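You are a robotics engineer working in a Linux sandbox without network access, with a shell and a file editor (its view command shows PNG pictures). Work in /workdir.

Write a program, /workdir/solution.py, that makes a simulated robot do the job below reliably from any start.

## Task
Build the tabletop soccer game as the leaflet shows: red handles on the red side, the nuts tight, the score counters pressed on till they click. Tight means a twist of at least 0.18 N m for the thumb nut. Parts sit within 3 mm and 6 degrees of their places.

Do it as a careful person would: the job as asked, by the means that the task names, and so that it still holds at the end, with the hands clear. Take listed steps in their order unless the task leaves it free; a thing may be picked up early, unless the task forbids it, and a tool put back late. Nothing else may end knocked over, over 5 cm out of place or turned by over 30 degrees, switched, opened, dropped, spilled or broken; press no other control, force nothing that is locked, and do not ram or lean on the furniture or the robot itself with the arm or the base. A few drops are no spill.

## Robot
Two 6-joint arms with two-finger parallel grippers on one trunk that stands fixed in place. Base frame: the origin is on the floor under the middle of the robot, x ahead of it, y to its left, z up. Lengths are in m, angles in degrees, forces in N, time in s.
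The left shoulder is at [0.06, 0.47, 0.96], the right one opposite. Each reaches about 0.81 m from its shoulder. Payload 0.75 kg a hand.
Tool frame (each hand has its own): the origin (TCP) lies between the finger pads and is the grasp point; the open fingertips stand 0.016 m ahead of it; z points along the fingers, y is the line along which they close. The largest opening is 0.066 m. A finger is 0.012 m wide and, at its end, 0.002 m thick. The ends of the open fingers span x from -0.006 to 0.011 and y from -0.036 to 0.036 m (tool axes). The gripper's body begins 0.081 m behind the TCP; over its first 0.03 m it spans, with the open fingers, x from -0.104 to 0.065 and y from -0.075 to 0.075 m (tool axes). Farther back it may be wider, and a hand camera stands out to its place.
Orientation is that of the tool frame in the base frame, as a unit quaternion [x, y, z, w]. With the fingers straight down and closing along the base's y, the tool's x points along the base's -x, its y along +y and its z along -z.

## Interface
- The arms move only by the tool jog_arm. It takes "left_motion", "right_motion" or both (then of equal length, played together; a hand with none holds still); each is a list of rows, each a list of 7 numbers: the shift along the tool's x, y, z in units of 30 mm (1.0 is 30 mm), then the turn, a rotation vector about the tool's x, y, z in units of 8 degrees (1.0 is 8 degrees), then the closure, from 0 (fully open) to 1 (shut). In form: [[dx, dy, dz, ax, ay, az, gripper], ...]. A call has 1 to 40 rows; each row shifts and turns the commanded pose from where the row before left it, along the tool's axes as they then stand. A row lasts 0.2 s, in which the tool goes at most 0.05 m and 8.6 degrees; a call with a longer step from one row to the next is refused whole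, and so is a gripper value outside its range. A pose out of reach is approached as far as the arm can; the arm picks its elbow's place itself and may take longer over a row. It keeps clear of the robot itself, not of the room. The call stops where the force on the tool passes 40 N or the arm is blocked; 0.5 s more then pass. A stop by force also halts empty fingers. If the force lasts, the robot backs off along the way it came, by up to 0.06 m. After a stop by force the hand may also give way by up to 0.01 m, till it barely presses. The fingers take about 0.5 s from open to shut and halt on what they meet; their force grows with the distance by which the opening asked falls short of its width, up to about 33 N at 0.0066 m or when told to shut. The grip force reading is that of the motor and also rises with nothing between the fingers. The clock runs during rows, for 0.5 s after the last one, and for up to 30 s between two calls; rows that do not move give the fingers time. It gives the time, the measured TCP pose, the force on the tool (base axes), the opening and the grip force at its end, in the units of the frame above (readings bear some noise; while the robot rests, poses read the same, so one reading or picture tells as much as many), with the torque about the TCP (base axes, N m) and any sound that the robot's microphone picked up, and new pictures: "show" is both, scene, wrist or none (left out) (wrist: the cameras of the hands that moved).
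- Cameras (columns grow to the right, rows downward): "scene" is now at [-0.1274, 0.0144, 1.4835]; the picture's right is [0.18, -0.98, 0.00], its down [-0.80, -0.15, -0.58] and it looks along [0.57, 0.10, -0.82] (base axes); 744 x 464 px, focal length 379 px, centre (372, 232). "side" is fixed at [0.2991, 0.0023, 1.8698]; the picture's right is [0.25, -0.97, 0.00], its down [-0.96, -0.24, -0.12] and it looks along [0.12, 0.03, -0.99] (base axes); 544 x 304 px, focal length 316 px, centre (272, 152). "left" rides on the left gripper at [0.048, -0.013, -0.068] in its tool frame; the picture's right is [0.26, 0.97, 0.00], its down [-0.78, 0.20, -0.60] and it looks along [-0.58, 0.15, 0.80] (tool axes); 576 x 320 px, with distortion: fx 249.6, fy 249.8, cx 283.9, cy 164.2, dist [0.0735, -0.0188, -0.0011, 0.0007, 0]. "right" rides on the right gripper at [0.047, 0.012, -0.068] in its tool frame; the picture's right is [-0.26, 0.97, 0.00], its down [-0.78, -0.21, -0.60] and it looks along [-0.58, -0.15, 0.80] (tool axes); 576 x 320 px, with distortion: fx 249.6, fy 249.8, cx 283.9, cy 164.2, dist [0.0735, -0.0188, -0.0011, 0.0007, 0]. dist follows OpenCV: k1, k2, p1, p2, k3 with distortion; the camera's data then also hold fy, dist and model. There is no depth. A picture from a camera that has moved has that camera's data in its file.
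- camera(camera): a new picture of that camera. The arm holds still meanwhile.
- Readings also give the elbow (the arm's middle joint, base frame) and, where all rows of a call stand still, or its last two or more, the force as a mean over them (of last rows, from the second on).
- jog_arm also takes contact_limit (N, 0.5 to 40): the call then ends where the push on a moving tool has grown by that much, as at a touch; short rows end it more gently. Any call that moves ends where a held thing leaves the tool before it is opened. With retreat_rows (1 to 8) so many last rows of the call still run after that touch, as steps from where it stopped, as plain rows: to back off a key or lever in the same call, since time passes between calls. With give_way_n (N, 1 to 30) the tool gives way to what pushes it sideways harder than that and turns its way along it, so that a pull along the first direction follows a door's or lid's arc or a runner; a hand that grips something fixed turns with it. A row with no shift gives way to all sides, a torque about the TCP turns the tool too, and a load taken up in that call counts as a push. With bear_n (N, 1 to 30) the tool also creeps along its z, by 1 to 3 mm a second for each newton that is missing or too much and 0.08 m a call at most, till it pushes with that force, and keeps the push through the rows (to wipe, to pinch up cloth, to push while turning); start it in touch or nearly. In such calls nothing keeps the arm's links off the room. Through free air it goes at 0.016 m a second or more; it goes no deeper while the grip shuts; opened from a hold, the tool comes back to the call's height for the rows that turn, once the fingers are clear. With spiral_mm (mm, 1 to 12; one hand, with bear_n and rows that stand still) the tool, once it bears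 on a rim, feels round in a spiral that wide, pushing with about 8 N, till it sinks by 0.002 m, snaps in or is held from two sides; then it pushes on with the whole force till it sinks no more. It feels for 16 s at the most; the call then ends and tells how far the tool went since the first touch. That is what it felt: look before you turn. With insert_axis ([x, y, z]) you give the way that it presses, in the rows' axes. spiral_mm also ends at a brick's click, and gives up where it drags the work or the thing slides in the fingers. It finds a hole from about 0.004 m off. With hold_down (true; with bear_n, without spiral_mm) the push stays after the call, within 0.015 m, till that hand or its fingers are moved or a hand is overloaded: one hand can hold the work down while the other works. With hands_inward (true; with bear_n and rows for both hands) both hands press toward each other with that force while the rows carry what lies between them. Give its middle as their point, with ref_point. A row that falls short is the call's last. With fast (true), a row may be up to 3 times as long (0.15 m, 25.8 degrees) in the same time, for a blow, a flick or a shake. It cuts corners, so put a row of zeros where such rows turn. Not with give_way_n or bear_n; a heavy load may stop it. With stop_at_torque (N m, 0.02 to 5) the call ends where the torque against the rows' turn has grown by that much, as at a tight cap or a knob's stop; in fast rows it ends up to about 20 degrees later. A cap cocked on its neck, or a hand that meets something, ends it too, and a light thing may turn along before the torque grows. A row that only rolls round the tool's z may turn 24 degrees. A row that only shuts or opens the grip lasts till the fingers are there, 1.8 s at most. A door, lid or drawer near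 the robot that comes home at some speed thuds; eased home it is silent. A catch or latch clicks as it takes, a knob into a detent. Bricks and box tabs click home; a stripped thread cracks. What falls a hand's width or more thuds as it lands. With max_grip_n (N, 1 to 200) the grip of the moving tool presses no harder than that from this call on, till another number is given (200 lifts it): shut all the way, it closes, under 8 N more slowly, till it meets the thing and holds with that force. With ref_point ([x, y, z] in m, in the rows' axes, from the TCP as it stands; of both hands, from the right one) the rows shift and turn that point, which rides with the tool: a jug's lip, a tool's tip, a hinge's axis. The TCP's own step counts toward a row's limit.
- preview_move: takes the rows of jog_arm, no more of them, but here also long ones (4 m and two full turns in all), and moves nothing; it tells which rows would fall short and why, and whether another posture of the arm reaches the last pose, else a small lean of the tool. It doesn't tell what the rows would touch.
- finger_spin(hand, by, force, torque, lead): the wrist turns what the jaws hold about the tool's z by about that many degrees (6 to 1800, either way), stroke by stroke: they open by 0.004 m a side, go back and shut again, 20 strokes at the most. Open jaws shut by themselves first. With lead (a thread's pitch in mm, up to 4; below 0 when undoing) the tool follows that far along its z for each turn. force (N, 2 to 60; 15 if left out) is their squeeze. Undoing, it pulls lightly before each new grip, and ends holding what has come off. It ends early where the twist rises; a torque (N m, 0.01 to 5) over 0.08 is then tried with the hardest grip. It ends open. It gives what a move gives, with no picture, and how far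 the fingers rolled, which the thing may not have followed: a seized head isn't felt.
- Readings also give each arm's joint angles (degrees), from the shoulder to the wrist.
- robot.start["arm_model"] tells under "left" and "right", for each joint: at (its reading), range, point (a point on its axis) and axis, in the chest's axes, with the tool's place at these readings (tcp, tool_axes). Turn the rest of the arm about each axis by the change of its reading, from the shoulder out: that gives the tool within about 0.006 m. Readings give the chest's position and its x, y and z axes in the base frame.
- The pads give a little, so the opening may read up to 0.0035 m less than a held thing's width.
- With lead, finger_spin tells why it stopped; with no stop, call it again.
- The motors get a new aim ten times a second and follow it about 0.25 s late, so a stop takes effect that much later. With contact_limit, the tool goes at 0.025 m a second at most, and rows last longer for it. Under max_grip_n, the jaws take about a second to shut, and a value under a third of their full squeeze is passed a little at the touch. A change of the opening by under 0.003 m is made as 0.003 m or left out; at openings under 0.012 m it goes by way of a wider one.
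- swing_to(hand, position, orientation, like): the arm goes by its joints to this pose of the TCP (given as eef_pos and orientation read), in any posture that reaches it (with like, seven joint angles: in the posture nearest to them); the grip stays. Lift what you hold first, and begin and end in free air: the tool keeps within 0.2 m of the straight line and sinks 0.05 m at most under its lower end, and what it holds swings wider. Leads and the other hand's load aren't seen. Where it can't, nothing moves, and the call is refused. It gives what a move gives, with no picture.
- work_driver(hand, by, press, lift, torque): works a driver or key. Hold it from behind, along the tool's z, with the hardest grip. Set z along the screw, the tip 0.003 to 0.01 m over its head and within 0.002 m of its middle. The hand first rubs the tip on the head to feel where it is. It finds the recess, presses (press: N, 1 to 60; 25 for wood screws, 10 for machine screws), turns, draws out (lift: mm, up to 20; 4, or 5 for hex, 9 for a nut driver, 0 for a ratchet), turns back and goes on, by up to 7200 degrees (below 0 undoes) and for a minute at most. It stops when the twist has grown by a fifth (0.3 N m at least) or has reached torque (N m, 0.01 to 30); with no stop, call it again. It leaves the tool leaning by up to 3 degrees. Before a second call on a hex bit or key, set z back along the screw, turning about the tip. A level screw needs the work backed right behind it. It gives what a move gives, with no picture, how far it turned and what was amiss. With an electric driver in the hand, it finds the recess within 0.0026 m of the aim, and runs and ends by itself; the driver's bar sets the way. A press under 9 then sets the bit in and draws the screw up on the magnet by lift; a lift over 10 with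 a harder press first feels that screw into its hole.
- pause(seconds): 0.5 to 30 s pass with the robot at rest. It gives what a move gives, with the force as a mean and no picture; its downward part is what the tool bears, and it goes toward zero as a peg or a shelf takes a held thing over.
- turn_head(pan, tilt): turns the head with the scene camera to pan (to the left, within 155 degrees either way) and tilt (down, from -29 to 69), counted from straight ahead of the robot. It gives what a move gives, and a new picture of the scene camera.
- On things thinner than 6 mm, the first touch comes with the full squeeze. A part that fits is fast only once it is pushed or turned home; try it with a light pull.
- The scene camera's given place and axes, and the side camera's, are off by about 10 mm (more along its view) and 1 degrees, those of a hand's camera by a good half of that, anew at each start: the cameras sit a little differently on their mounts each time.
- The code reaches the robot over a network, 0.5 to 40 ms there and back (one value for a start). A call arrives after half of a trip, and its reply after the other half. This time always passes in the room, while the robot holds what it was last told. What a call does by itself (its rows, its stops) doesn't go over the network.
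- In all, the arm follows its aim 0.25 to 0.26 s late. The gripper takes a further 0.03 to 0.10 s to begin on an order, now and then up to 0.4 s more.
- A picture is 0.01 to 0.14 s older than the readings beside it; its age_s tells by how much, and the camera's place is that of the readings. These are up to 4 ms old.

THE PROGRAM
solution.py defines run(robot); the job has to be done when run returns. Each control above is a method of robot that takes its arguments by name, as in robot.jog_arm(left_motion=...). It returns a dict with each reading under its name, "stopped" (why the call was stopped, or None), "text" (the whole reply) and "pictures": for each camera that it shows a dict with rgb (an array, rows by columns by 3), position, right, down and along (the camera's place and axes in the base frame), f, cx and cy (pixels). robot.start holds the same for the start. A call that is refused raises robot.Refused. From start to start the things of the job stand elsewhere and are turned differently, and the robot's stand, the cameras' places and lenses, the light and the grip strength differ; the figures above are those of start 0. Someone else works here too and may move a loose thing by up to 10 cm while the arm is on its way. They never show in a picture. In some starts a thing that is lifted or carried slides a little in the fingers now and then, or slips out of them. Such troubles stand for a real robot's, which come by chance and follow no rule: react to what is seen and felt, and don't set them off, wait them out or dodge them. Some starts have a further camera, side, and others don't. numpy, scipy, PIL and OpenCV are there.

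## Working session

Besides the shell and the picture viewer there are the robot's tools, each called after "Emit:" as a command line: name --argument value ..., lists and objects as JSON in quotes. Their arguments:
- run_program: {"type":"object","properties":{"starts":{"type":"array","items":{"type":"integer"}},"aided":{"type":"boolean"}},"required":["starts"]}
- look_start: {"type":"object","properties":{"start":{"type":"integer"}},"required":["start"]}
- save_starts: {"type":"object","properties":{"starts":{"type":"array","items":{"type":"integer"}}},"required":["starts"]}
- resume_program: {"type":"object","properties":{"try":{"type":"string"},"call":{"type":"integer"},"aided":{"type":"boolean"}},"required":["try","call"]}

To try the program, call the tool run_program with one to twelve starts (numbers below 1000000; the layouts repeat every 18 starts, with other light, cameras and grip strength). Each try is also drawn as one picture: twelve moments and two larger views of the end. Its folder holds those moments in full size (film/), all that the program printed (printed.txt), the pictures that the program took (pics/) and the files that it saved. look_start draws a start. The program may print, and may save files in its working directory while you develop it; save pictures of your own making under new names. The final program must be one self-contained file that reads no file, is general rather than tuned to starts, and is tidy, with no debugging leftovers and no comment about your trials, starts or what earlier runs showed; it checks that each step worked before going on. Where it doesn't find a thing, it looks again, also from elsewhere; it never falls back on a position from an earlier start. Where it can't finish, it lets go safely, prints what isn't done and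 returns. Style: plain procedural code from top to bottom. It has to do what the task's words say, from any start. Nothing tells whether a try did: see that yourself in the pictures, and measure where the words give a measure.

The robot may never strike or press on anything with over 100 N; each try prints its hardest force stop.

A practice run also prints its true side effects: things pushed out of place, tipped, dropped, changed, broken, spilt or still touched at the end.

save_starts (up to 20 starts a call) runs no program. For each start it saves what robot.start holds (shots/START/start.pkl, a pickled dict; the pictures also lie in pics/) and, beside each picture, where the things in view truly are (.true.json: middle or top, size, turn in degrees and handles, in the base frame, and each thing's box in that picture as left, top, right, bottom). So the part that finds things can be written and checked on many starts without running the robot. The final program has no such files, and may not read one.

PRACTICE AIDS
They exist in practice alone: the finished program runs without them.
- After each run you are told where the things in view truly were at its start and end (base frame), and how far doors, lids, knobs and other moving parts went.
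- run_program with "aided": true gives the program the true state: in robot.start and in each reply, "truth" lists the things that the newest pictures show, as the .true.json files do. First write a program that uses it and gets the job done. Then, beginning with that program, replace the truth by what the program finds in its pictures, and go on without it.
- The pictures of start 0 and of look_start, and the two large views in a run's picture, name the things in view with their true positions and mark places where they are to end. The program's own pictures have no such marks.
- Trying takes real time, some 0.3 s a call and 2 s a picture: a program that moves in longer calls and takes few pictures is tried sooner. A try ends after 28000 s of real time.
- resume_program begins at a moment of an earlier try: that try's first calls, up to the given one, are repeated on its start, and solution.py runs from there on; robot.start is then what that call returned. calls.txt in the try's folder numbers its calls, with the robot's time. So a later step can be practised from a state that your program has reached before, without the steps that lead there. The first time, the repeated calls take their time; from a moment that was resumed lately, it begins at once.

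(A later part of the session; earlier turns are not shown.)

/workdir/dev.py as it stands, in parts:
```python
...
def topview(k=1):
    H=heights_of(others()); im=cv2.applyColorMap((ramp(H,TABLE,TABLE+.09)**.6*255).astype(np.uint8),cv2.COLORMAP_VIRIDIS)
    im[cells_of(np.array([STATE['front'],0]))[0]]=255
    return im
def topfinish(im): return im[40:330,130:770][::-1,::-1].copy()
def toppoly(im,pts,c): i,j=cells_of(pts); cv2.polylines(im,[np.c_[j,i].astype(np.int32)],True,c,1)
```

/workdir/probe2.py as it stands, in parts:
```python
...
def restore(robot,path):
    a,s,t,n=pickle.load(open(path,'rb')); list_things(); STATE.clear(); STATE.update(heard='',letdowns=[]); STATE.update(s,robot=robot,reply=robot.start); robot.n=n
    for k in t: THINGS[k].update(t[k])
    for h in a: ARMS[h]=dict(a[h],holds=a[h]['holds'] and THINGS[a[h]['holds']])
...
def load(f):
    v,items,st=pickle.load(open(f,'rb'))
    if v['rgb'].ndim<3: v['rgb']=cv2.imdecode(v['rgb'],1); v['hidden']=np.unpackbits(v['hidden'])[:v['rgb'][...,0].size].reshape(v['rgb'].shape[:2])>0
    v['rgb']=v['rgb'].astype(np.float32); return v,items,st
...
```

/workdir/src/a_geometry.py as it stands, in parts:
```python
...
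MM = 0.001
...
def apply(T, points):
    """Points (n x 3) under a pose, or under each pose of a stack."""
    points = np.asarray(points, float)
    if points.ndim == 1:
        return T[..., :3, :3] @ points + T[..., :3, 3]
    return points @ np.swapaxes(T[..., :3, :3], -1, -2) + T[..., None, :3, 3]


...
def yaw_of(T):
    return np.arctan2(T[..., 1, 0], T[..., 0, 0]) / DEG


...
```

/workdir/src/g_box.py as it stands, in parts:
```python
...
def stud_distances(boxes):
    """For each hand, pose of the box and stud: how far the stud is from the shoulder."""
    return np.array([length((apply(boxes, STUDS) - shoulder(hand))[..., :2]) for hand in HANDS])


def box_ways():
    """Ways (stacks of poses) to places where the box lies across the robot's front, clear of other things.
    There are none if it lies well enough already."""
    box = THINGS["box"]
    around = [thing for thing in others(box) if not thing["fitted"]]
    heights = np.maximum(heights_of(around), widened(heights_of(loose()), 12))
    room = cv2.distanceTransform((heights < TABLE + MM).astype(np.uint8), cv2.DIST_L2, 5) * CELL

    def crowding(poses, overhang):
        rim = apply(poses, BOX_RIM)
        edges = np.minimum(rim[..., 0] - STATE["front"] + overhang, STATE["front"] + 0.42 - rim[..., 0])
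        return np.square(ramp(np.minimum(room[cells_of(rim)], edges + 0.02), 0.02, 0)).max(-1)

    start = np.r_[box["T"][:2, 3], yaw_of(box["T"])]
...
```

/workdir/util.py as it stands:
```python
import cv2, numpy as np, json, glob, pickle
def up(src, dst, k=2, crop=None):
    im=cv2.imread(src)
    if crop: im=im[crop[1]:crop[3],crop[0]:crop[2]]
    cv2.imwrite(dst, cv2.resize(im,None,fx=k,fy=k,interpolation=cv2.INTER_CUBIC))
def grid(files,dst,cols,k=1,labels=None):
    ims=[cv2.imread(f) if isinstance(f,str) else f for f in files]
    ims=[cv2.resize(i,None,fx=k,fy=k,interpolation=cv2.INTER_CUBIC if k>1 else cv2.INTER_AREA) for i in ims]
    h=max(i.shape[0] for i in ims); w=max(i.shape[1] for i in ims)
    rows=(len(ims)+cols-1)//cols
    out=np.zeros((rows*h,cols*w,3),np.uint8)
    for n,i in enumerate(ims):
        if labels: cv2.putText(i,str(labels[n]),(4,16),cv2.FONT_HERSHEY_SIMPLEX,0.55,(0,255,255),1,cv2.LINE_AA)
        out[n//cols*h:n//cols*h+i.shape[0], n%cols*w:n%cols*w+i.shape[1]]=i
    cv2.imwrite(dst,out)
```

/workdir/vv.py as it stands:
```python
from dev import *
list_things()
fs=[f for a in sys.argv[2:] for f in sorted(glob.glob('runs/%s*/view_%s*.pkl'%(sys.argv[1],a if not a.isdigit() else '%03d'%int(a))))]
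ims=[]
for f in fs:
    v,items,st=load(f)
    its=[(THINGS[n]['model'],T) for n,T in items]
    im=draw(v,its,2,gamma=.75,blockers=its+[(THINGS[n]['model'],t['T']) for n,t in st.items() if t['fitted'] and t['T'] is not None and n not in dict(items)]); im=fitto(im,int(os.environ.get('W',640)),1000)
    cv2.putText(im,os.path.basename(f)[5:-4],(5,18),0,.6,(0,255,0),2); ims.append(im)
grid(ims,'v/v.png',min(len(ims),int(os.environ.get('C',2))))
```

```bash
cd /workdir && cat sum.sh seg.sh; sh sum.sh 040 32; grep -n "red striker rod" runs/040_start32/log.txt | tail -40
```

```text
r=$1; shift
for s in "$@"; do echo "--- $s: $(grep checkpoint runs/${r}_start$s/log.txt | awk '{printf "%s@%d(%d) ", $3,$7,$5}')"; grep -E "^[a-z0-9 ]+: |built|Not fitted" runs/${r}_start$s/log.txt | grep -v "^seating" | cut -c1-110 | uniq -c; done
# seg.sh RUN START "from pattern" "to pattern" [width]
grep -v "^ v[0-9]*$" runs/$1_start$2/log.txt | sed 's/^  in hand \([0-9.]*\) \[[^]]*\] v[0-9]*/ h\1/; s/soccer game //; s/stopped in //; s/; the commanded pose.*//; s/ jog_arm//' | tr -s ' ' | sed -n "/$3/,/$4/p" | grep -v "eef_pos" | cut -c1-${5:-130}
--- 32: cal@140(41) stock@291(81) box@384(139) blue_goal@462(188) red_goal@620(290) red_keeper_rod@687(325) blue_keeper_rod@769(364) blue_striker_rod@852(404) red_striker_rod@929(445) rail_2@1007(485) rail_1@1162(561) nut_1@1511(851) nut_4@1859(1140) nut_2@2310(1481) nut_3@2722(1804) red_counter@2877(1886) blue_counter@3168(2019) red_keeper_rod@3219(2039) blue_keeper_rod@3226(2042) 
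      1 blue counter: it isn't where it was
      1 Not fitted: red striker rod
824:seating red striker rod: across 4.6 above 0.9
825:plan adjust red striker rod left 0.2 11 0 (323.4 65.9 796.0 yaw -92.7 tilt 0.0)
845:look red striker rod 1.28 (328.1 66.1 797.3 yaw -92.6 tilt 6.2)
848:seating red striker rod: across 3.7 above 2.4
849:plan adjust red striker rod left 0.1 6 0 (324.6 65.9 796.0 yaw -92.9 tilt 0.0)
869:look red striker rod 1.29 (328.2 66.6 796.7 yaw -92.7 tilt 5.8)
872:seating red striker rod: across 4.1 above 2.0
873:plan adjust red striker rod left 0.1 6 0 (324.3 66.2 796.0 yaw -92.9 tilt 0.0)
893:    seen red striker rod 1.34 (328.0 66.2 797.4 yaw -92.5 tilt 3.2) [ 5. -1.  2.]
894:look red striker rod 1.34 (328.0 66.2 797.4 yaw -92.5 tilt 3.2)
897:seating red striker rod: across 5.1 above 2.8
898:plan adjust red striker rod left 0.0 3 0 (323.2 66.0 796.0 yaw -92.7 tilt 0.0)
918:look red striker rod 1.35 (328.0 66.6 796.8 yaw -92.7 tilt 2.1)
921:seating red striker rod: across 5.0 above 1.8
922:plan adjust red striker rod left 0.0 2 0 (323.1 66.4 796.0 yaw -92.6 tilt 0.0)
942:look red striker rod 1.31 (327.4 66.3 796.9 yaw -92.8 tilt 2.1)
945:seating red striker rod: across 3.7 above 2.2
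946:plan adjust red striker rod left 0.0 2 0 (323.7 65.9 796.0 yaw -92.9 tilt 0.0)
966:look red striker rod 1.26 (328.0 66.8 796.1 yaw -92.8 tilt 9.8)
969:seating red striker rod: across 4.9 above -0.8
970:plan adjust red striker rod left 0.2 10 0 (323.2 66.8 796.0 yaw -92.7 tilt 0.0)
990:look red striker rod 1.31 (327.9 66.7 797.2 yaw -92.7 tilt 3.5)
993:seating red striker rod: across 4.5 above 2.3
994:plan adjust red striker rod left 0.0 3 0 (323.6 67.2 796.0 yaw -92.6 tilt 0.0)
1014:look red striker rod 1.31 (328.4 67.8 797.1 yaw -92.5 tilt 2.9)
1017:seating red striker rod: across 4.8 above 2.1
1018:plan adjust red striker rod left 0.0 3 0 (323.7 67.3 796.0 yaw -92.6 tilt 0.0)
1038:look red striker rod 1.32 (327.4 66.2 797.5 yaw -92.6 tilt 2.2)
1041:seating red striker rod: across 3.9 above 3.5
1042:plan adjust red striker rod left 0.0 2 0 (323.8 67.2 796.0 yaw -92.8 tilt 0.0)
1062:look red striker rod 1.24 (328.0 67.5 796.7 yaw -92.6 tilt 3.1)
1065:seating red striker rod: across 4.5 above 0.4
1066:plan adjust red striker rod left 0.0 3 0 (323.6 66.9 796.0 yaw -92.9 tilt 0.0)
1086:look red striker rod 1.32 (327.9 67.4 796.9 yaw -92.3 tilt 5.0)
1089:seating red striker rod: across 4.8 above 1.8
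1090:plan adjust red striker rod left 0.0 5 0 (323.2 67.3 796.0 yaw -92.6 tilt 0.0)
1112:look red striker rod 1.36 (328.2 67.7 796.4 yaw -92.8 tilt 10.7)
1115:seating red striker rod: across 5.2 above 1.3
1116:plan adjust red striker rod left 0.2 11 0 (323.2 67.5 796.0 yaw -92.6 tilt 0.0)
1136:Not fitted: red striker rod
```

```bash
cd /workdir && sed -n 795,895p runs/040_start32/log.txt | cut -c1-170; tail -30 runs/040_start32/printed.txt | cut -c1-250
```

```text
seating blue keeper rod: across 0.7 above 1.4
== checkpoint blue_keeper_rod call 2042 clock 3226.2 cpu 329
    seen red striker rod 1.3 (328.6 65.3 796.2 yaw -92.4 tilt 11.4) [ 5.  2. -0.]
look red striker rod 1.3 (328.6 65.3 796.2 yaw -92.4 tilt 11.4)
 v269
seating red striker rod: across 5.5 above 1.1
plan adjust red striker rod left 0.2 11 0 (323.2 65.5 796.0 yaw -92.7 tilt 0.0)
  hover 1.27 [ 0.1  0.4  0.2 -0.2 -0.1 -0.2]
 v270
  down [-0.2  0.6  0.1 -0.1 -0.1 -0.2] [-2.2, 2.2, -0.3]
  shut 0.0067 [0.9, -1.7, -1.4]
  in hand 1.06 [ 0.9 -0.4 -2.5  0.2  1.8 -0.2] v271  box 1.61 [ 0.6  0.1  0.8  0.   0.2 -0.4]
 v272
  centre [ 6.1  0.4  0.9 11.4 -2.3  0.7]
  in hand 1.16 [ 0.1  0.1 -0.3 -0.8  1.  -0.1] v273  box 1.75 [ 0.3 -0.3 -0.3 -0.2  0.1 -0.1]
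 v274
  centre [ 4.8  0.6  1.  -0.8 -1.9  0.5]
  in hand 1.19 [-0.4  0.1  0.7 -0.3  0.2 -0.3] v275  box 1.74 [-0.1  0.1 -0.   0.  -0.   0.1]
 v276
  centre [ 4.4  0.6  0.7 -0.1 -0.8  0.3]
  in hand 1.2 [ 0.2 -0.  -0.  -0.1 -0.   0. ] v277  box 1.74 [0.  0.  0.1 0.  0.  0. ]
 v278
  centre [ 4.5  0.4  0.2  0.  -0.6  0.3]
  in hand 1.19 [-0.   0.   0.1  0.1  0.1 -0. ] v279  box 1.75 [-0.   0.  -0.1 -0.   0.1 -0. ]
 v280
  centre [ 4.3  0.5  0.3  0.1 -0.8  0.3]
look red striker rod 1.28 (327.9 65.5 796.3 yaw -92.7 tilt 10.9)
    seen box 1.37 (324.9 97.9 740.1 yaw -92.7 tilt 0.1) [-1.  0. -0.]
 v281
seating red striker rod: across 4.6 above 0.9
plan adjust red striker rod left 0.2 11 0 (323.4 65.9 796.0 yaw -92.7 tilt 0.0)
  hover 1.22 [ 0.5 -0.4  0.5  1.2 -0.3 -0.5]
 v282
  down [-0.9 -0.5  1.1 -0.3 -0.2 -0.2] [-1.4, 2.6, -0.9]
  shut 0.0067 [-1.3, 1.9, 0.0]
  in hand 1.08 [-0.   0.  -0.3 -0.1 -0.   0. ] v283  box 1.6 [ 0.6 -0.6  0.6  0.   0.1 -0.6]
 v284
  centre [ 4.7 -1.  -0.8 12.  -0.5  0.1]
  in hand 1.12 [ 0.  -0.1 -0.7  0.3  0.7 -0.2] v285  box 1.74 [ 0.  -0.3 -0.  -0.1 -0.2 -0.1]
 v286
  centre [ 4.4  0.4  1.7  0.3 -1.2  0.5]
  in hand 1.1 [-0.2  0.1  0.6  0.3  0.1 -0.1] v287  box 1.75 [-0.1  0.3  0.2  0.1 -0.2  0.1]
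 v288
  centre [ 4.2  0.4  0.4  0.1 -0.4  0.4]
  in hand 1.09 [ 0.  -0.  -0.1  0.1  0.2  0. ] v289  box 1.74 [-0.   0.  -0.2  0.  -0.  -0. ]
 v290
  centre [ 4.3  0.4  1.5 -0.2 -0.8  0.4]
  in hand 1.07 [ 0.2 -0.1 -0.6  0.1  0.3 -0.1] v291  box 1.74 [-0.1  0.1  0.1  0.   0.   0. ]
 v292
  centre [ 4.3  0.5  2.3 -0.2 -1.   0.5]
look red striker rod 1.28 (328.1 66.1 797.3 yaw -92.6 tilt 6.2)
    seen box 1.34 (326.2 97.9 739.8 yaw -92.9 tilt 0.2) [ 1.  0. -1.]
 v293
seating red striker rod: across 3.7 above 2.4
plan adjust red striker rod left 0.1 6 0 (324.6 65.9 796.0 yaw -92.9 tilt 0.0)
  hover 1.2 [-0.1 -0.1 -0.9 -0.5 -0.1 -0.5]
 v294
  down [ 0.6  0.6  0.5  0.1 -0.2 -0. ] [0.5, 0.7, -0.9]
  shut 0.0067 [2.4, -1.7, 0.4]
  in hand 1.12 [ 1.2 -0.2 -2.4  0.3  1.4 -0.2] v295  box 1.75 [-0.9 -0.3  0.3 -0.2 -0.2 -0.2]
 v296
  centre [ 6.   0.7  1.  -6.2 -0.7  0.3]
  in hand 1.19 [ 0.2 -0.  -0.3 -0.5  0.2  0. ] v297  box 1.77 [ 0.3  0.2  0.2  0.1  0.  -0.2]
 v298
  centre [ 5.3  0.8  1.8 -1.  -0.8  0.4]
  in hand 1.21 [ 0.  -0.  -0.  -0.2  0.2 -0.2] v299  box 1.78 [-0.  -0.  -0.   0.  -0.   0.2]
 v300
  centre [ 5.4  0.8  1.5 -0.8 -0.9  0.4]
  in hand 1.19 [-0.  -0.  -0.  -0.3  0.2 -0. ] v301  box 1.76 [ 0.  -0.1 -0.1 -0.1 -0.  -0.1]
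 v302
  centre [ 5.3  0.9  1.6 -0.8 -0.9  0.4]
  in hand 1.18 [ 0.1 -0.  -0.1 -0.4  0.8 -0.1] v303  box 1.76 [-0.3 -0.2  0.2  0.1  0.1 -0.1]
 v304
  centre [ 5.7  0.8  1.1 -0.9 -1.3  0.4]
look red striker rod 1.29 (328.2 66.6 796.7 yaw -92.7 tilt 5.8)
    seen box 1.37 (325.9 98.1 739.5 yaw -92.9 tilt 0.2) [ 1.  1. -1.]
 v305
seating red striker rod: across 4.1 above 2.0
plan adjust red striker rod left 0.1 6 0 (324.3 66.2 796.0 yaw -92.9 tilt 0.0)
  hover 1.19 [-0.5 -0.5 -0.7 -2.7  0.2 -0.4]
 v306
  down [ 0.6 -1.  -1.  -0.1 -0.  -0.2] [2.6, -4.8, -0.7]
  shut 0.0067 [2.8, -4.2, -1.1]
  in hand 1.18 [ 1.3 -0.2 -2.7  3.5  1.5 -0.1] v307  box 1.78 [-0.7 -0.5  0.4 -0.2 -0.1 -0.2]
 v308
  centre [ 5.6  0.3  0.6 -4.9 -0.6  0. ]
  in hand 1.13 [-0.   0.1  0.1  0.3  0.2 -0.3] v309  box 1.76 [-0.3  0.2 -0.5 -0.2 -0.1  0.2]
 v310
  centre [ 5.3  0.4  2.3  0.4 -0.5  0.2]
  in hand 1.1 [-0.1  0.   0.2  0.8 -0.5  0. ] v311  box 1.77 [ 0.2 -0.2  0.1 -0.1 -0.1 -0.1]
 v312
  centre [ 5.3  0.4  1.4  0.4 -0.   0.2]
  in hand 1.08 [ 0.1 -0.1 -0.3  0.9 -0.4 -0. ] v313  box 1.78 [ 0.   0.1 -0.1 -0.  -0.   0. ]
 v314
  centre [ 5.2  0.5  2.   0.4 -0.2  0.2]
  in hand 1.14 [ 0.1 -0.1 -0.1  0.8 -0.2  0. ] v315  box 1.79 [-0.1  0.1 -0.1  0.  -0.   0.1]
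 v316
  centre [ 5.7  0.2  1.7  0.5 -0.3  0.1]
    seen red striker rod 1.34 (328.0 66.2 797.4 yaw -92.5 tilt 3.2) [ 5. -1.  2.]
look red striker rod 1.34 (328.0 66.2 797.4 yaw -92.5 tilt 3.2)
    seen box 1.36 (324.7 98.0 740.0 yaw -92.7 tilt 0.2) [-0. -0.  0.]
```

```bash
cd /workdir && ls runs/040_start32 | grep -v "^view_\|^ck_" ; ls runs | tail -20; grep -n "TRUE" runs/040_start32/log.txt | tail -20; W=800 python vv.py 040_start32 269 273 279 280
```

```text
calls.txt
ck.txt
film
film.png
log.txt
pics
printed.txt
solution.py
039_start13
039_start15
039_start16
039_start17
039_start2
039_start6
039_start8
039_start9
040_start1
040_start11
040_start12
040_start18
040_start21
040_start22
040_start23
040_start25
040_start28
040_start32
040_start6
040_start8
471:   TRUE 1135 soccer game box [0.33 0.1  0.79] -94.0 0 moved 4
472:   TRUE 1135 blue goal [ 0.32 -0.05  0.79] 86.0 0 moved 4
473:   TRUE 1135 thumb nut [ 0.4  -0.04  0.83] -83.0 0 moved 4
474:   TRUE 1135 thumb nut [ 0.24 -0.02  0.83] -47.0 0 moved 4
491:   TRUE 1168 thumb nut [0.4  0.04 0.83] -72.0 0 moved 70
521:   TRUE 1217 thumb nut [0.25 0.23 0.83] 161.0 0 moved 238
543:   TRUE 1371 thumb nut [0.25 0.23 0.83] -170.0 0 moved 4
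550:   TRUE 1412 top rail [0.24 0.1  0.81] 87.0 0 moved 4
579:   TRUE 1509 thumb nut [0.4  0.04 0.83] -89.0 0 moved 4
604:   TRUE 1553 thumb nut [0.41 0.22 0.83] 133.0 0 moved 159
624:   TRUE 1705 thumb nut [0.41 0.22 0.83] 148.0 0 moved 4
653:   TRUE 1835 red score counter [0.41 0.04 0.83] 176.0 0 moved 191
685:   TRUE 1879 red score counter [0.33 0.24 0.83] 86.0 0 moved 213
703:   TRUE 1913 blue score counter [ 0.3  -0.23  0.76] 179.0 90 moved 14
711:   TRUE 1924 blue score counter [ 0.35 -0.2   0.76] 171.0 90 moved 53
732:   TRUE 1970 blue score counter [0.4  0.04 0.83] 176.0 0 moved 260
763:   TRUE 2011 blue score counter [ 0.32 -0.05  0.83] -93.0 0 moved 122
786:   TRUE 2035 red keeper rod [0.31 0.19 0.79] -93.0 11 moved 4
1094:   TRUE 2352 thumb nut [0.25 0.23 0.83] 147.0 0 moved 4
1095:   TRUE 2352 thumb nut [ 0.4  -0.03  0.83] -82.0 0 moved 4
```

View /workdir/v/v.png

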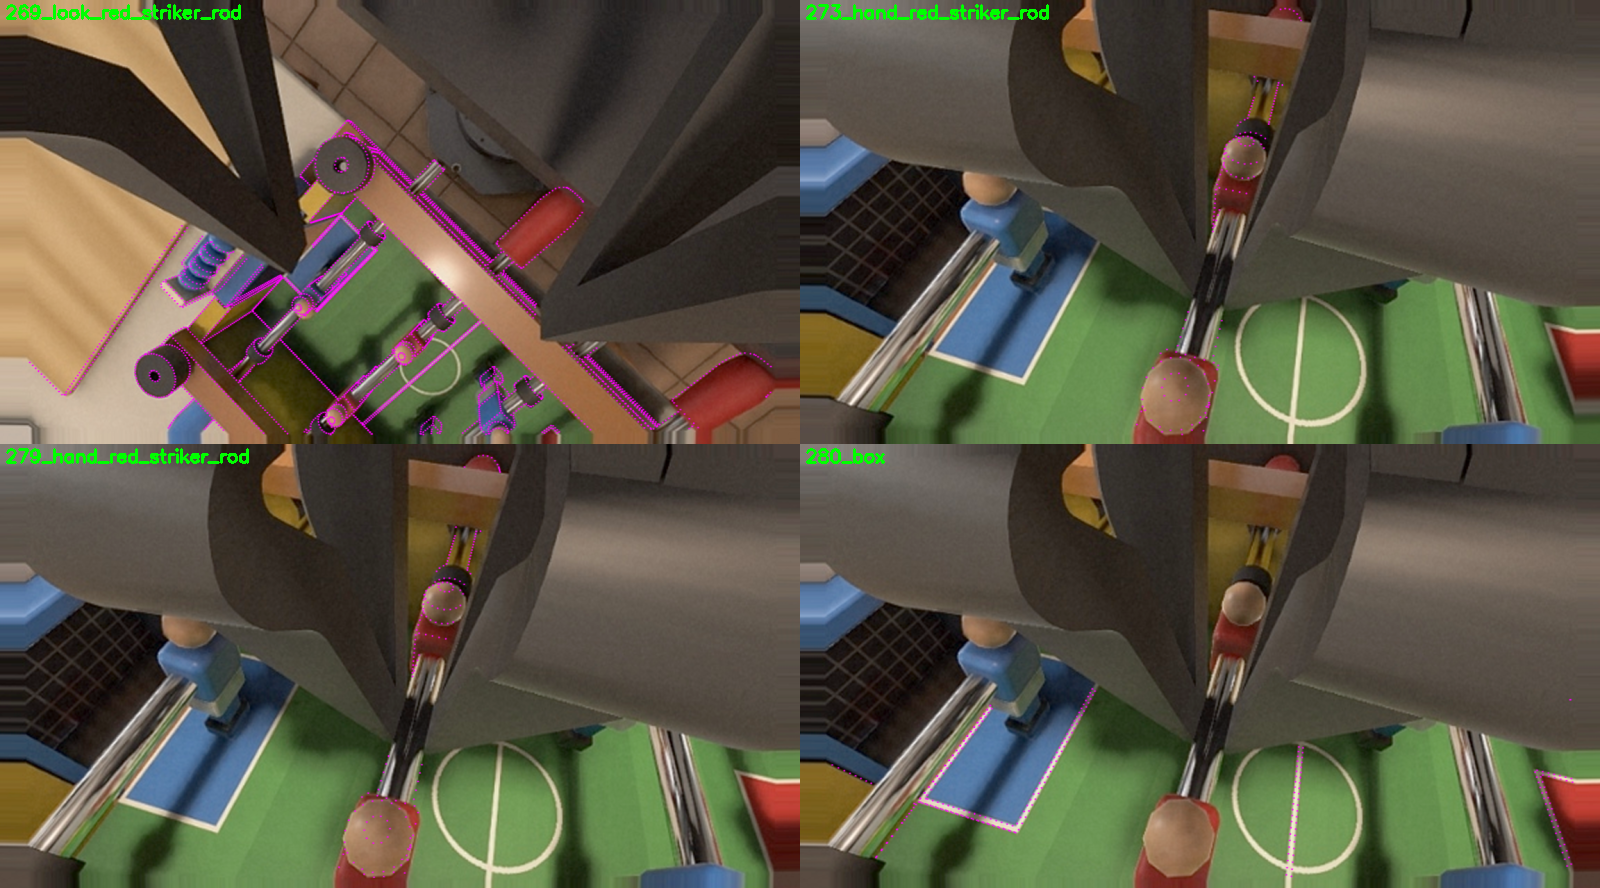

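```bash
cd /workdir && cat dev.py | head -30; cat > st_box.py <<'E'
import sys,glob,pickle,os
from dev import *
for d in sorted(glob.glob('runs/%s_start*'%sys.argv[1]),key=lambda s:int(s.split('start')[1])):
    out=[]
    for f in sorted(glob.glob(d+'/ck_*.pkl'),key=lambda f:pickle.load(open(f,'rb'))[3]):
        a,s,t,n=pickle.load(open(f,'rb')); T=t['box']['T']; tag=os.path.basename(f)[3:-4]
        if T is None or not (tag in('cal','box') or tag[:3] in('nut','rai') or 'counter' in tag): continue
        out.append('%s(%.0f %.0f %.0f|%.0f)'%(tag[:3],T[0,3]*1e3,T[1,3]*1e3,yaw_of(T),1e3*stud_distances(T).min(0).max()))
    print(d[9:],'front %.0f'%(1e3*s['front']),*out)
E
python st_box.py 040; python st_box.py 039
```

```text
import glob,pickle,sys,time,os
from util import up,grid
for _f in sorted(glob.glob('/workdir/src/*.py')): exec(compile(open(_f).read(),_f,'exec'))
exec(open('/workdir/probe2.py').read())
if 'TABLE' not in globals(): TABLE=.74
def loadrun(run):
    L=pickle.load(open(glob.glob(f'/workdir/runs/{run:03d}_*/log.pkl')[0],'rb'))
    return L,lambda i:view_of(L[i][4]['pictures'][L[i][1]])
def draw(v,items,k=3,flip=True,crop=None,gamma=1,blockers=()):
    im=cv2.resize((255*(v['rgb'][:,:,::-1]/255)**gamma).astype(np.uint8),None,fx=k,fy=k,interpolation=cv2.INTER_CUBIC)
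    eye=inverse(v['T']); allp=[]
    for m,T in items:
        p,n,_,_=outline(v,m,eye@T,[(a,eye@b) for a,b in blockers],4000)
        if not len(p): continue
        uv=project(v,apply(eye@T,p)); allp.append(uv)
        for p in (uv+.5)*k-.5: cv2.circle(im,tuple(int(x*16) for x in p),10,(255,0,255),-1,cv2.LINE_AA,4)
    if crop=='auto':
        uv=np.vstack(allp); a=np.maximum(uv.min(0)-15,0).astype(int); b=(uv.max(0)+15).astype(int)
        im=im[int(a[1]*k):int(b[1]*k),int(a[0]*k):int(b[0]*k)]; crop=None
    if flip: im=im[::-1,::-1].copy()
    if crop: im=im[int(crop[1]*k):int(crop[3]*k),int(crop[0]*k):int(crop[2]*k)].copy()
    return im.copy()
def fitto(im,w,h):
    s=min(w/im.shape[1],h/im.shape[0]); return cv2.resize(im,None,fx=s,fy=s,interpolation=cv2.INTER_AREA if s<1 else cv2.INTER_CUBIC)
def readpose(r,h): return pose(r[h+'_eef_pos'],Rotation.from_quat(r[h+'_orientation']).as_matrix())
def jointsof(r,h): return np.array(r[h+'_joint angles'])[[0,1,3,4,5,6]]*([1]*6 if h=='right' else [-1,1,1,-1,1,-1])
def wedge(w,s,back=-55):
    k=(16-back)/36
    return np.array([[-5,0,16],[5,0,16],[-5,1.53,16],[5,1.53,16]]+[[x,y,back] for x in (-5-12.4*k,5+7.5*k) for y in (3.45*k,1.53+15.77*k)])*[1,s,1]+[0,s*w*500,0]
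def hidefingers(v,G,w,grow=5):
start1 front 292 cal(490 29 -90|632) box(486 11 -90|620) rai(485 11 -90|619) rai(485 9 -90|618) nut(480 9 -90|612) nut(475 5 -92|608) nut(477 6 -93|609) nut(480 10 -93|611) red(481 9 -93|612) blu(479 10 -93|610)
start6 front 286 cal(474 196 -84|640) box(370 209 -89|549) rai(372 209 -90|551) rai(370 209 -89|550) nut(373 208 -89|552) nut(371 208 -89|552) nut(368 207 -88|550) nut(366 206 -90|549) blu(367 208 -89|548) red(367 207 -89|549)
start8 front 298 cal(485 31 155|709) box(380 43 91|562) rai(380 43 91|561) rai(381 42 91|562) nut(381 42 92|562) nut(376 40 91|555) nut(377 40 91|558) nut(375 42 92|559) red(372 42 92|557) blu(373 42 92|558)
start11 front 294 cal(466 38 -175|694) box(504 50 -90|657) rai(507 52 -90|661)
start12 front 284 cal(482 60 9|729) box(368 46 89|550) rai(368 45 89|549) rai(368 46 89|550) nut(365 41 89|544) nut(362 38 89|539) nut(367 38 88|540) nut(366 38 88|540) blu(367 37 88|540) red(364 40 88|540)
start18 front 338 cal(536 30 0|733) box(525 78 73|651) rai(525 77 73|651) rai(522 74 71|654) nut(552 74 81|688) nut(551 74 81|687) nut(559 84 81|697)
start21 front 302 cal(488 33 -4|686) box(499 42 -97|629) rai(498 45 -97|631) rai(498 44 -97|631) nut(499 43 -97|631) nut(499 47 -96|635) nut(405 116 -121|560) nut(403 119 -119|565) red(404 119 -119|565) blu(403 121 -119|566)
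start22 front 296 cal(538 39 -86|687) box(468 52 -98|609) rai(467 51 -98|608) rai(467 52 -98|608) nut(467 52 -98|609) nut(464 51 -100|602) nut(462 50 -99|602) nut(459 52 -98|601) blu(460 51 -98|602) red(461 51 -98|602)
start23 front 250 cal(452 152 -84|651) box(337 150 -90|571) rai(336 151 -91|570) rai(336 151 -90|570) nut(335 149 -90|571) nut(337 147 -90|573) nut(337 147 -90|574) nut(336 148 -90|572) red(336 147 -90|573) blu(336 148 -90|572)
start25 front 252 cal(479 126 -95|674) box(340 168 -91|559) rai(340 169 -91|558) rai(339 168 -91|558) nut(339 168 -91|558) nut(342 166 -91|561) nut(342 165 -91|563) nut(342 166 -91|561) blu(342 166 -91|562) red(343 165 -91|564)
start28 front 340 cal(547 37 -99|669) box(427 32 -89|587) rai(425 30 -89|584) rai(424 32 -90|584) nut(426 31 -89|586) nut(422 30 -91|578) nut(423 29 -91|578) nut(423 30 -91|578) blu(423 29 -91|578) red(423 28 -91|578)
start32 front 248 cal(446 83 -89|635) box(333 99 -91|565) rai(333 99 -91|566) rai(333 99 -91|565) nut(332 100 -91|565) nut(326 97 -93|554) nut(326 97 -93|555) nut(325 98 -93|555) red(326 97 -93|555) blu(326 98 -93|556)
start0 front 338 cal(535 29 0|732) box(477 79 74|614) rai(480 79 74|615) rai(479 79 73|615) nut(480 77 73|614) nut(473 74 71|611) nut(472 74 72|609) nut(472 94 74|620) red(471 95 74|621) blu(494 88 67|632)
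start1 front 292 cal(490 29 -90|632) box(472 20 -90|613) rai(472 19 -90|613) rai(471 18 -90|611) nut(472 18 -90|612)
start2 front 282 cal(455 99 -170|683) box(392 75 -100|565) rai(393 73 -100|563) rai(393 74 -100|564) nut(394 73 -100|566) nut(390 70 -101|556) nut(389 70 -101|557) nut(388 72 -100|559) blu(392 72 -100|563) red(390 69 -100|560)
start6 front 288 cal(474 195 -84|640) box(371 209 -90|550) rai(373 209 -90|552) rai(373 210 -90|551) nut(373 208 -90|552) nut(373 207 -90|554) nut(371 207 -90|551)
start8 front 298 cal(485 31 155|709) box(381 34 91|556)
start9 front 326 cal(508 133 -96|697) box(411 140 -90|628) rai(412 138 -91|629) rai(413 139 -90|630) nut(414 140 -91|629) nut(410 131 -93|632) nut(410 131 -93|632) nut(408 137 -93|626) blu(411 136 -93|628) red(409 135 -93|628)
start11 front 292 cal(466 38 -175|694) box(381 47 -91|560) rai(380 47 -91|559) rai(380 46 -91|558) nut(381 47 -91|559) nut(379 45 -92|553) nut(379 47 -92|556) nut(375 46 -91|554) blu(377 46 -91|556)
start12 front 284 cal(482 60 9|729) box(369 35 89|541) rai(369 33 89|541) rai(370 35 89|542) nut(366 34 89|538) nut(366 35 88|538) nut(367 36 88|539) nut(368 36 88|539) blu(368 36 88|540)
start13 front 334 cal(533 120 -145|710) box(419 67 -91|600) rai(420 67 -91|600) rai(420 67 -91|600) nut(420 68 -91|601) nut(419 64 -92|595) nut(418 64 -92|595) nut(417 65 -92|595) blu(417 65 -92|596) red(418 65 -92|596)
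start15 front 282 cal(486 -5 -168|698) box(371 17 -91|531) rai(371 17 -91|530) rai(371 17 -91|531) nut(372 16 -90|533) nut(373 16 -90|533) nut(369 12 -89|532) nut(367 12 -88|533) blu(370 11 -88|533) red(372 13 -88|536)
start16 front 242 cal(422 80 173|658) box(346 46 -91|534) rai(347 47 -91|534) rai(347 46 -91|535) nut(347 43 -90|534) nut(346 44 -91|532) nut(346 44 -90|535) nut(347 44 -91|533) blu(347 43 -91|533) red(344 44 -90|533)
start17 front 334 cal(559 78 -91|715) box(465 99 -106|619) rai(466 99 -106|620) rai(466 99 -106|620) nut(466 100 -106|620) nut(451 95 -112|594) nut(451 95 -112|594) nut(447 97 -110|596) blu(447 99 -110|597) red(443 99 -110|595)
```

```bash
cd /workdir && cat t_plan.py; cat t_box.py | head -40; cat t_ck.py; sed -n 1,95p src/d_parts.py
```

```text
from dev import *
from truth import truth
import resource
ORDER=[n for s in STEPS for n in s]
def tilt(T): return round(np.degrees(np.arccos(min(1,-T[2,2]))))
def setup(i):
    world(i); STATE['letdowns']=[]
    for h in HANDS: ARMS[h]['offsets']=np.zeros(6)
    TR=truth(i)
    nuts=[np.array(t['centre']) for t in TR if t['name']=='thumb nut' and t['tilt']<5]
    tilted=[np.array(t['centre']) for t in TR if t['name']=='thumb nut' and t['tilt']>=5]
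    for k in range(4):
        t=THINGS['nut %d'%(k+1)]
        t['T']=pose(nuts[k]-[0,0,.0075]) if k<len(nuts) else None
    for n in ORDER:
        t=THINGS[n]
        if t['kind'] in('nut','rail') or t['T'] is None: continue
        c=[np.array(x['centre']) for x in TR if x['name']==n.replace('counter','score counter')]
        if not c: continue
        d=c[0]-middle_of(t)
        if length(d)>.02: t['T']=None; print('  (lost %s)'%n,end='')
        elif t['kind']!='rod': t['T']=pose(d)@t['T']
    for n in ('board','rack'): t=THINGS[n]; t['T']=levelled(t['T'])
    options=[(cost,way,*stud_holds(way)) for cost,way in box_ways()]
    if options: place(THINGS['box'],min(options,key=lambda o:o[0]+.3*o[2])[1][-1])
if __name__=='__main__':
  for i in map(int,sys.argv[1:]):
    setup(i); out=[]; t0=time.time()
    print(i,'box',show(THINGS['box']['T']),'studs',stud_distances(THINGS['box']['T']).min(0).round(3))
    for n in ORDER:
        t=THINGS[n]
        if t['T'] is None: continue
        s=''
        for hop in range(4):
            p=plan_hop(t)
            if not np.isfinite(p['cost']): s+=' FAIL %.3f'%min(length((middle_of(t)-shoulder(h))[:2]) for h in HANDS); t['T']=None; break
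            s+=' %s%d/%d'%(p['hand'][0].upper(),tilt(p['before']@p['grasp']),tilt(p['after']@p['grasp']))+('(%.1f)'%p['cost'] if hop==0 else '')+('!side' if t['kind']=='goal' and p['width']<.02 else '')
            t['T']=p['after']
            if p['last'] and t['kind']=='rod' and p['after'][2,2]<.95: s+=' spin%d'%np.degrees(np.arccos(p['after'][2,2])); continue
            if p['last']: t.update(fitted=True,seat=seating(t)[0]); break
            if t['kind']=='rail' and abs(t['T'][2,2])<.9: t['T']=shift(*t['T'][:2,3],t['T'][2,3]-.009)@turn('z',yaw_of(t['T']))
        out.append(''.join(w[0] for w in n.split())+s)
    print('   %.0fs'%(time.time()-t0),' | '.join(out),flush=True)
  print('rss',resource.getrusage(0).ru_maxrss//1024)
from dev import *
for i in range(18):
    world(i); t0=time.time()
    if i in (0,3,10,17): THINGS["nut 4"]["T"]=None
    if i==4: THINGS["red counter"]["T"]=None
    way,holds=plan_drag()
    room = cv2.distanceTransform((heights_of(others(THINGS['box'])) < TABLE + MM).astype(np.uint8), cv2.DIST_L2, 5) * CELL
    print(i,way[-1][:2,3]*1000,'%.0f->%.0f'%(yaw_of(way[0]),yaw_of(way[-1])),'reach %.3f'%stud_distances(way[-1]).min(0).max(),[round(np.degrees(np.arccos(min(1,-h[0,2,2])))) for h in holds.values()],len(holds['left']),'sep %.2f'%length(holds['left'][0,:3,3]-holds['right'][0,:3,3]),'room %.0f'%(room[cells_of(apply(way,BOX_RIM))].min()*1000),'%.1fs'%(time.time()-t0))
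from dev import *
class R: start={}
restore(R,sys.argv[1]); name=sys.argv[2]; t=THINGS[name]
if len(sys.argv)>3:
    v,items,st=load(glob.glob(os.path.dirname(sys.argv[1])+'/view_%03d*'%int(sys.argv[3]))[0]); t['T']=st[name]['T']
STATE['letdowns']=[]
t0=time.time(); hop=plan_hop(t); print(show(t['T']),hop['hand'],hop['cost'],hop['taking'],tiltof(hop['before']@hop['grasp']),tiltof(hop['after']@hop['grasp']),hop['width'],show(hop['after']),hop['last'],time.time()-t0)
w,tool,c=best_shove(t); print(w,show(tool),c,time.time()-t0)


# ---------------------------------------------------------------- the parts of the game (mm)

def bead(radius, half_length, axis, at):
    return lathe([(half_length * np.sin(a), radius * np.cos(a)) for a in np.array([-70, -25, 25, 70]) * DEG], axis, at, 10)


def box_solid():
    """+x is the blue end and +y the blue side."""
    pieces = [("brown", block(-167, 167, -87, 87, 0, 10)), ("green", block(-125, 125, -75, 75, 9, 10.05)),
              ("other", block(-0.8, 0.8, -75, 75, 9, 10.1))]
    for s, colour in ((1, "blue"), (-1, "red")):
        pieces += [("other", block(s * 87.5, s * 125, -35, 35, 9, 10.1)), (colour, block(s * 89, s * 123.5, -33.5, 33.5, 9, 10.15)),
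                   (colour, block(-133, 133, s * 76, s * 87.1, 18, 40.5)), ("yellow", block(-137, 137, s * 75, s * 87, 10, 52))]
        cuts = [-137, -95, -32, 32, 95, 137]
        for k in range(5):
            left, right = k > 0, k < 4
            a, b = cuts[k] + 4.6 * left, cuts[k + 1] - 4.6 * right
            side = [(a, 51), (a, 62), (a + 3 * left, 68), (b - 3 * right, 68), (b, 62), (b, 51)]
            pieces.append(("yellow", prism(side, 1, s * 75, s * 87)))
        for t in (1, -1):
            pieces += [("yellow", block(s * a, s * b, t * c, t * d, 10, 68))
                       for a, b, c, d in ((125, 137, 41, 76), (125, 128.6, 36, 42), (133.4, 137, 36, 42))]
            pieces.append(("other", lathe([(67, 2.9), (87.6, 2.9), (89, 2.1)], at=(s * 125, t * 81, 0), sides=12)))
    return solid(pieces)


def goal_solid(colour):
    """Open toward -x, with a tongue on each side and two pegs on its roof."""
    pieces = [(colour, block(0, 38, -35, 35, 58, 64)), (colour, block(35, 38, -35, 35, 0, 63)),
              ("other", block(34.8, 37, -31, 31, 0.05, 58))]
    for s in (1, -1):
        pieces += [(colour, block(0, 38, s * 31, s * 35, 0, 63)), (colour, block(4, 8, s * 34, s * 40, 0, 58)),
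                   (colour, lathe([(63, 3), (70.5, 3), (71, 2.5)], at=(19, s * 17, 0), sides=12))]
    return solid(pieces, rounding=1)


def rod_solid(colour, players):
    """The shaft lies along y, with the handle at -y."""
    pieces = [("black", lathe([(-109, 4), (111, 4)], 1, sides=12)),
              (colour, lathe([(-108, 9.6), (-142, 10.3), (-151, 8.8), (-154, 5.8)], 1, sides=12))]
    pieces += [("black", lathe([(y - 4, 7), (y + 4, 7)], 1, sides=12)) for y in (-55, 55)]
    for y in players:
        pieces += [("other", bead(6, 6, 2, (0, y, 14))), (colour, block(-5.5, 5.5, y - 8, y + 8, -10, 9)),
                   ("other", block(-5.3, 5.3, y - 7.9, y + 7.9, -21, -9)), (colour, block(-2.7, 2.7, y - 4.5, y + 4.5, -34, -20)),
                   ("black", block(-4, 4, y - 6.5, y + 6.5, -42, -33))]
    return solid(pieces)


def rail_solid():
    return solid([("brown", block(-139, 139, -10, 10, 0, 12))]
                 + [("other", lathe([(-0.05, 3.9), (12.05, 3.9)], at=(x, 0, 0), sides=12)) for x in (-125, 125)], rounding=0.8)


def nut_solid():
    return solid([("black", lathe([(4, 13.4), (15, 13.4)])), ("black", lathe([(0, 8), (5, 8)], sides=12)),
                  ("other", lathe([(-0.05, 3.4), (15.05, 3.4)], sides=12))], rounding=0.8)


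def counter_solid(colour):
    pieces = [("cream", block(-8, 8, -30, 30, 0, 9))] + [(colour, bead(7.3, 4.2, 1, (0, k * 9.2, 20))) for k in range(-2, 3)]
    for s in (1, -1):
        pieces += [("cream", block(-8, 8, s * 26, s * 30, 8, 28)), ("other", lathe([(-0.05, 3.6), (9.05, 3.6)], at=(0, s * 17, 0), sides=10))]
    return solid(pieces)


def board_solid():
    return solid([("tan", block(-130, 130, -165, 165, 0, 8))] + [("tan", block(25, 125, y - 5, y + 5, 7, 16)) for y in (-75, 75)], 4)


def rack_solid():
    return solid([("tan", block(-115, 115, -150, 150, 0, 8))] + [("tan", block(-108, 108, y - 5, y + 5, 7, 64)) for y in (-71, 89)], 4)


def finger_section(z, width):
    """The corners of one finger's cross-section at this place along the tool, with the fingers `width` apart."""
    k = (16 - z) / 36
    return np.array([[x, width / MM / 2 + y, z] for x in (-2.5 - 12.4 * k, 7.5 + 7.5 * k) for y in (3.45 * k, min(1.5 + 15.8 * k, 42))])


def finger_pieces(width, back):
    return [("black", np.vstack([finger_section(16, width), finger_section(back, width)]) * [1, s, 1]) for s in (1, -1)]


def resting(model, turns):
    """The poses in which the solid, turned in these ways, lies on the plane z = 0."""
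    return [shift(z=-apply(R, np.vstack(model["corners"]))[:, 2].min()) @ R for R in turns]


THINGS = {}


def add_thing(name, kind, model, colour, anchor, grain, rests):
    """A thing shows `colour` at its point `anchor`, and is searched for on a grid of `grain` mm. T is its pose, once seen.
```

```bash
cd /workdir && grep -n "def world" -A14 dev.py; ls runs/*/ck_stock.pkl | sed 's/runs.//; s/.ck_stock.pkl//' | tr '\n' ' '
```

```text
35:def world(i):
36-    s,t=pickle.load(open('/workdir/cache/w%d.pkl'%i,'rb')); list_things(); STATE.clear(); STATE.update(s)
37-    for n in t: THINGS[n]['T']=t[n]
38-    a=pickle.load(open('/workdir/runs/012_start0/ck_cal.pkl','rb'))[0]
39-    for h in HANDS: ARMS[h]=a[h]
40-def topview(k=1):
41-    H=heights_of(others()); im=cv2.applyColorMap((ramp(H,TABLE,TABLE+.09)**.6*255).astype(np.uint8),cv2.COLORMAP_VIRIDIS)
42-    im[cells_of(np.array([STATE['front'],0]))[0]]=255
43-    return im
44-def topfinish(im): return im[40:330,130:770][::-1,::-1].copy()
45-def toppoly(im,pts,c): i,j=cells_of(pts); cv2.polylines(im,[np.c_[j,i].astype(np.int32)],True,c,1)
034_start14 035_start0 035_start2 035_start6 035_start9 037_start0 037_start1 037_start14 037_start2 037_start5 037_start9 038_start10 038_start13 038_start15 038_start17 038_start3 038_start4 038_start6 038_start7 039_start0 039_start1 039_start11 039_start12 039_start13 039_start15 039_start16 039_start17 039_start2 039_start6 039_start8 039_start9 040_start1 040_start11 040_start12 040_start18 040_start21 040_start22 040_start23 040_start25 040_start28 040_start32 040_start6 040_start8 
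```

```bash
cd /workdir && cat > t_lay.py <<'E'
from dev import *
class R: start={}
def latest(L):
    fs=[f for f in sorted(glob.glob('/workdir/runs/*/ck_stock.pkl')) if int(f.split('start')[1].split('/')[0])%18==L]
    return fs[-1]
def pic(L,extra=()):
    im=topview(); 
    for T,c in extra: toppoly(im,apply(T,np.array([[-167,-87,0],[167,-87,0],[167,87,0],[-167,87,0]])*MM),c)
    im=topfinish(im); cv2.putText(im,str(L),(5,20),0,.7,(255,255,255),2); return im
if __name__=='__main__':
    ims=[]
    for L in range(18):
        restore(R,latest(L)); ways=box_ways(); ex=[]
        if ways: ex=[(min(ways,key=lambda w:w[0])[1][-1],(0,0,255))]
        ims.append(pic(L,ex))
    cv2.imwrite('v/v.png',np.vstack([np.hstack(ims[k:k+3]) for k in range(0,18,3)]))
E
sed -i 's/heights = np.maximum(heights_of(around), widened(heights_of(loose()), 12))/heights = heights_of(around)/' src/g_box.py; python t_lay.py
```

```text
(no output)
```

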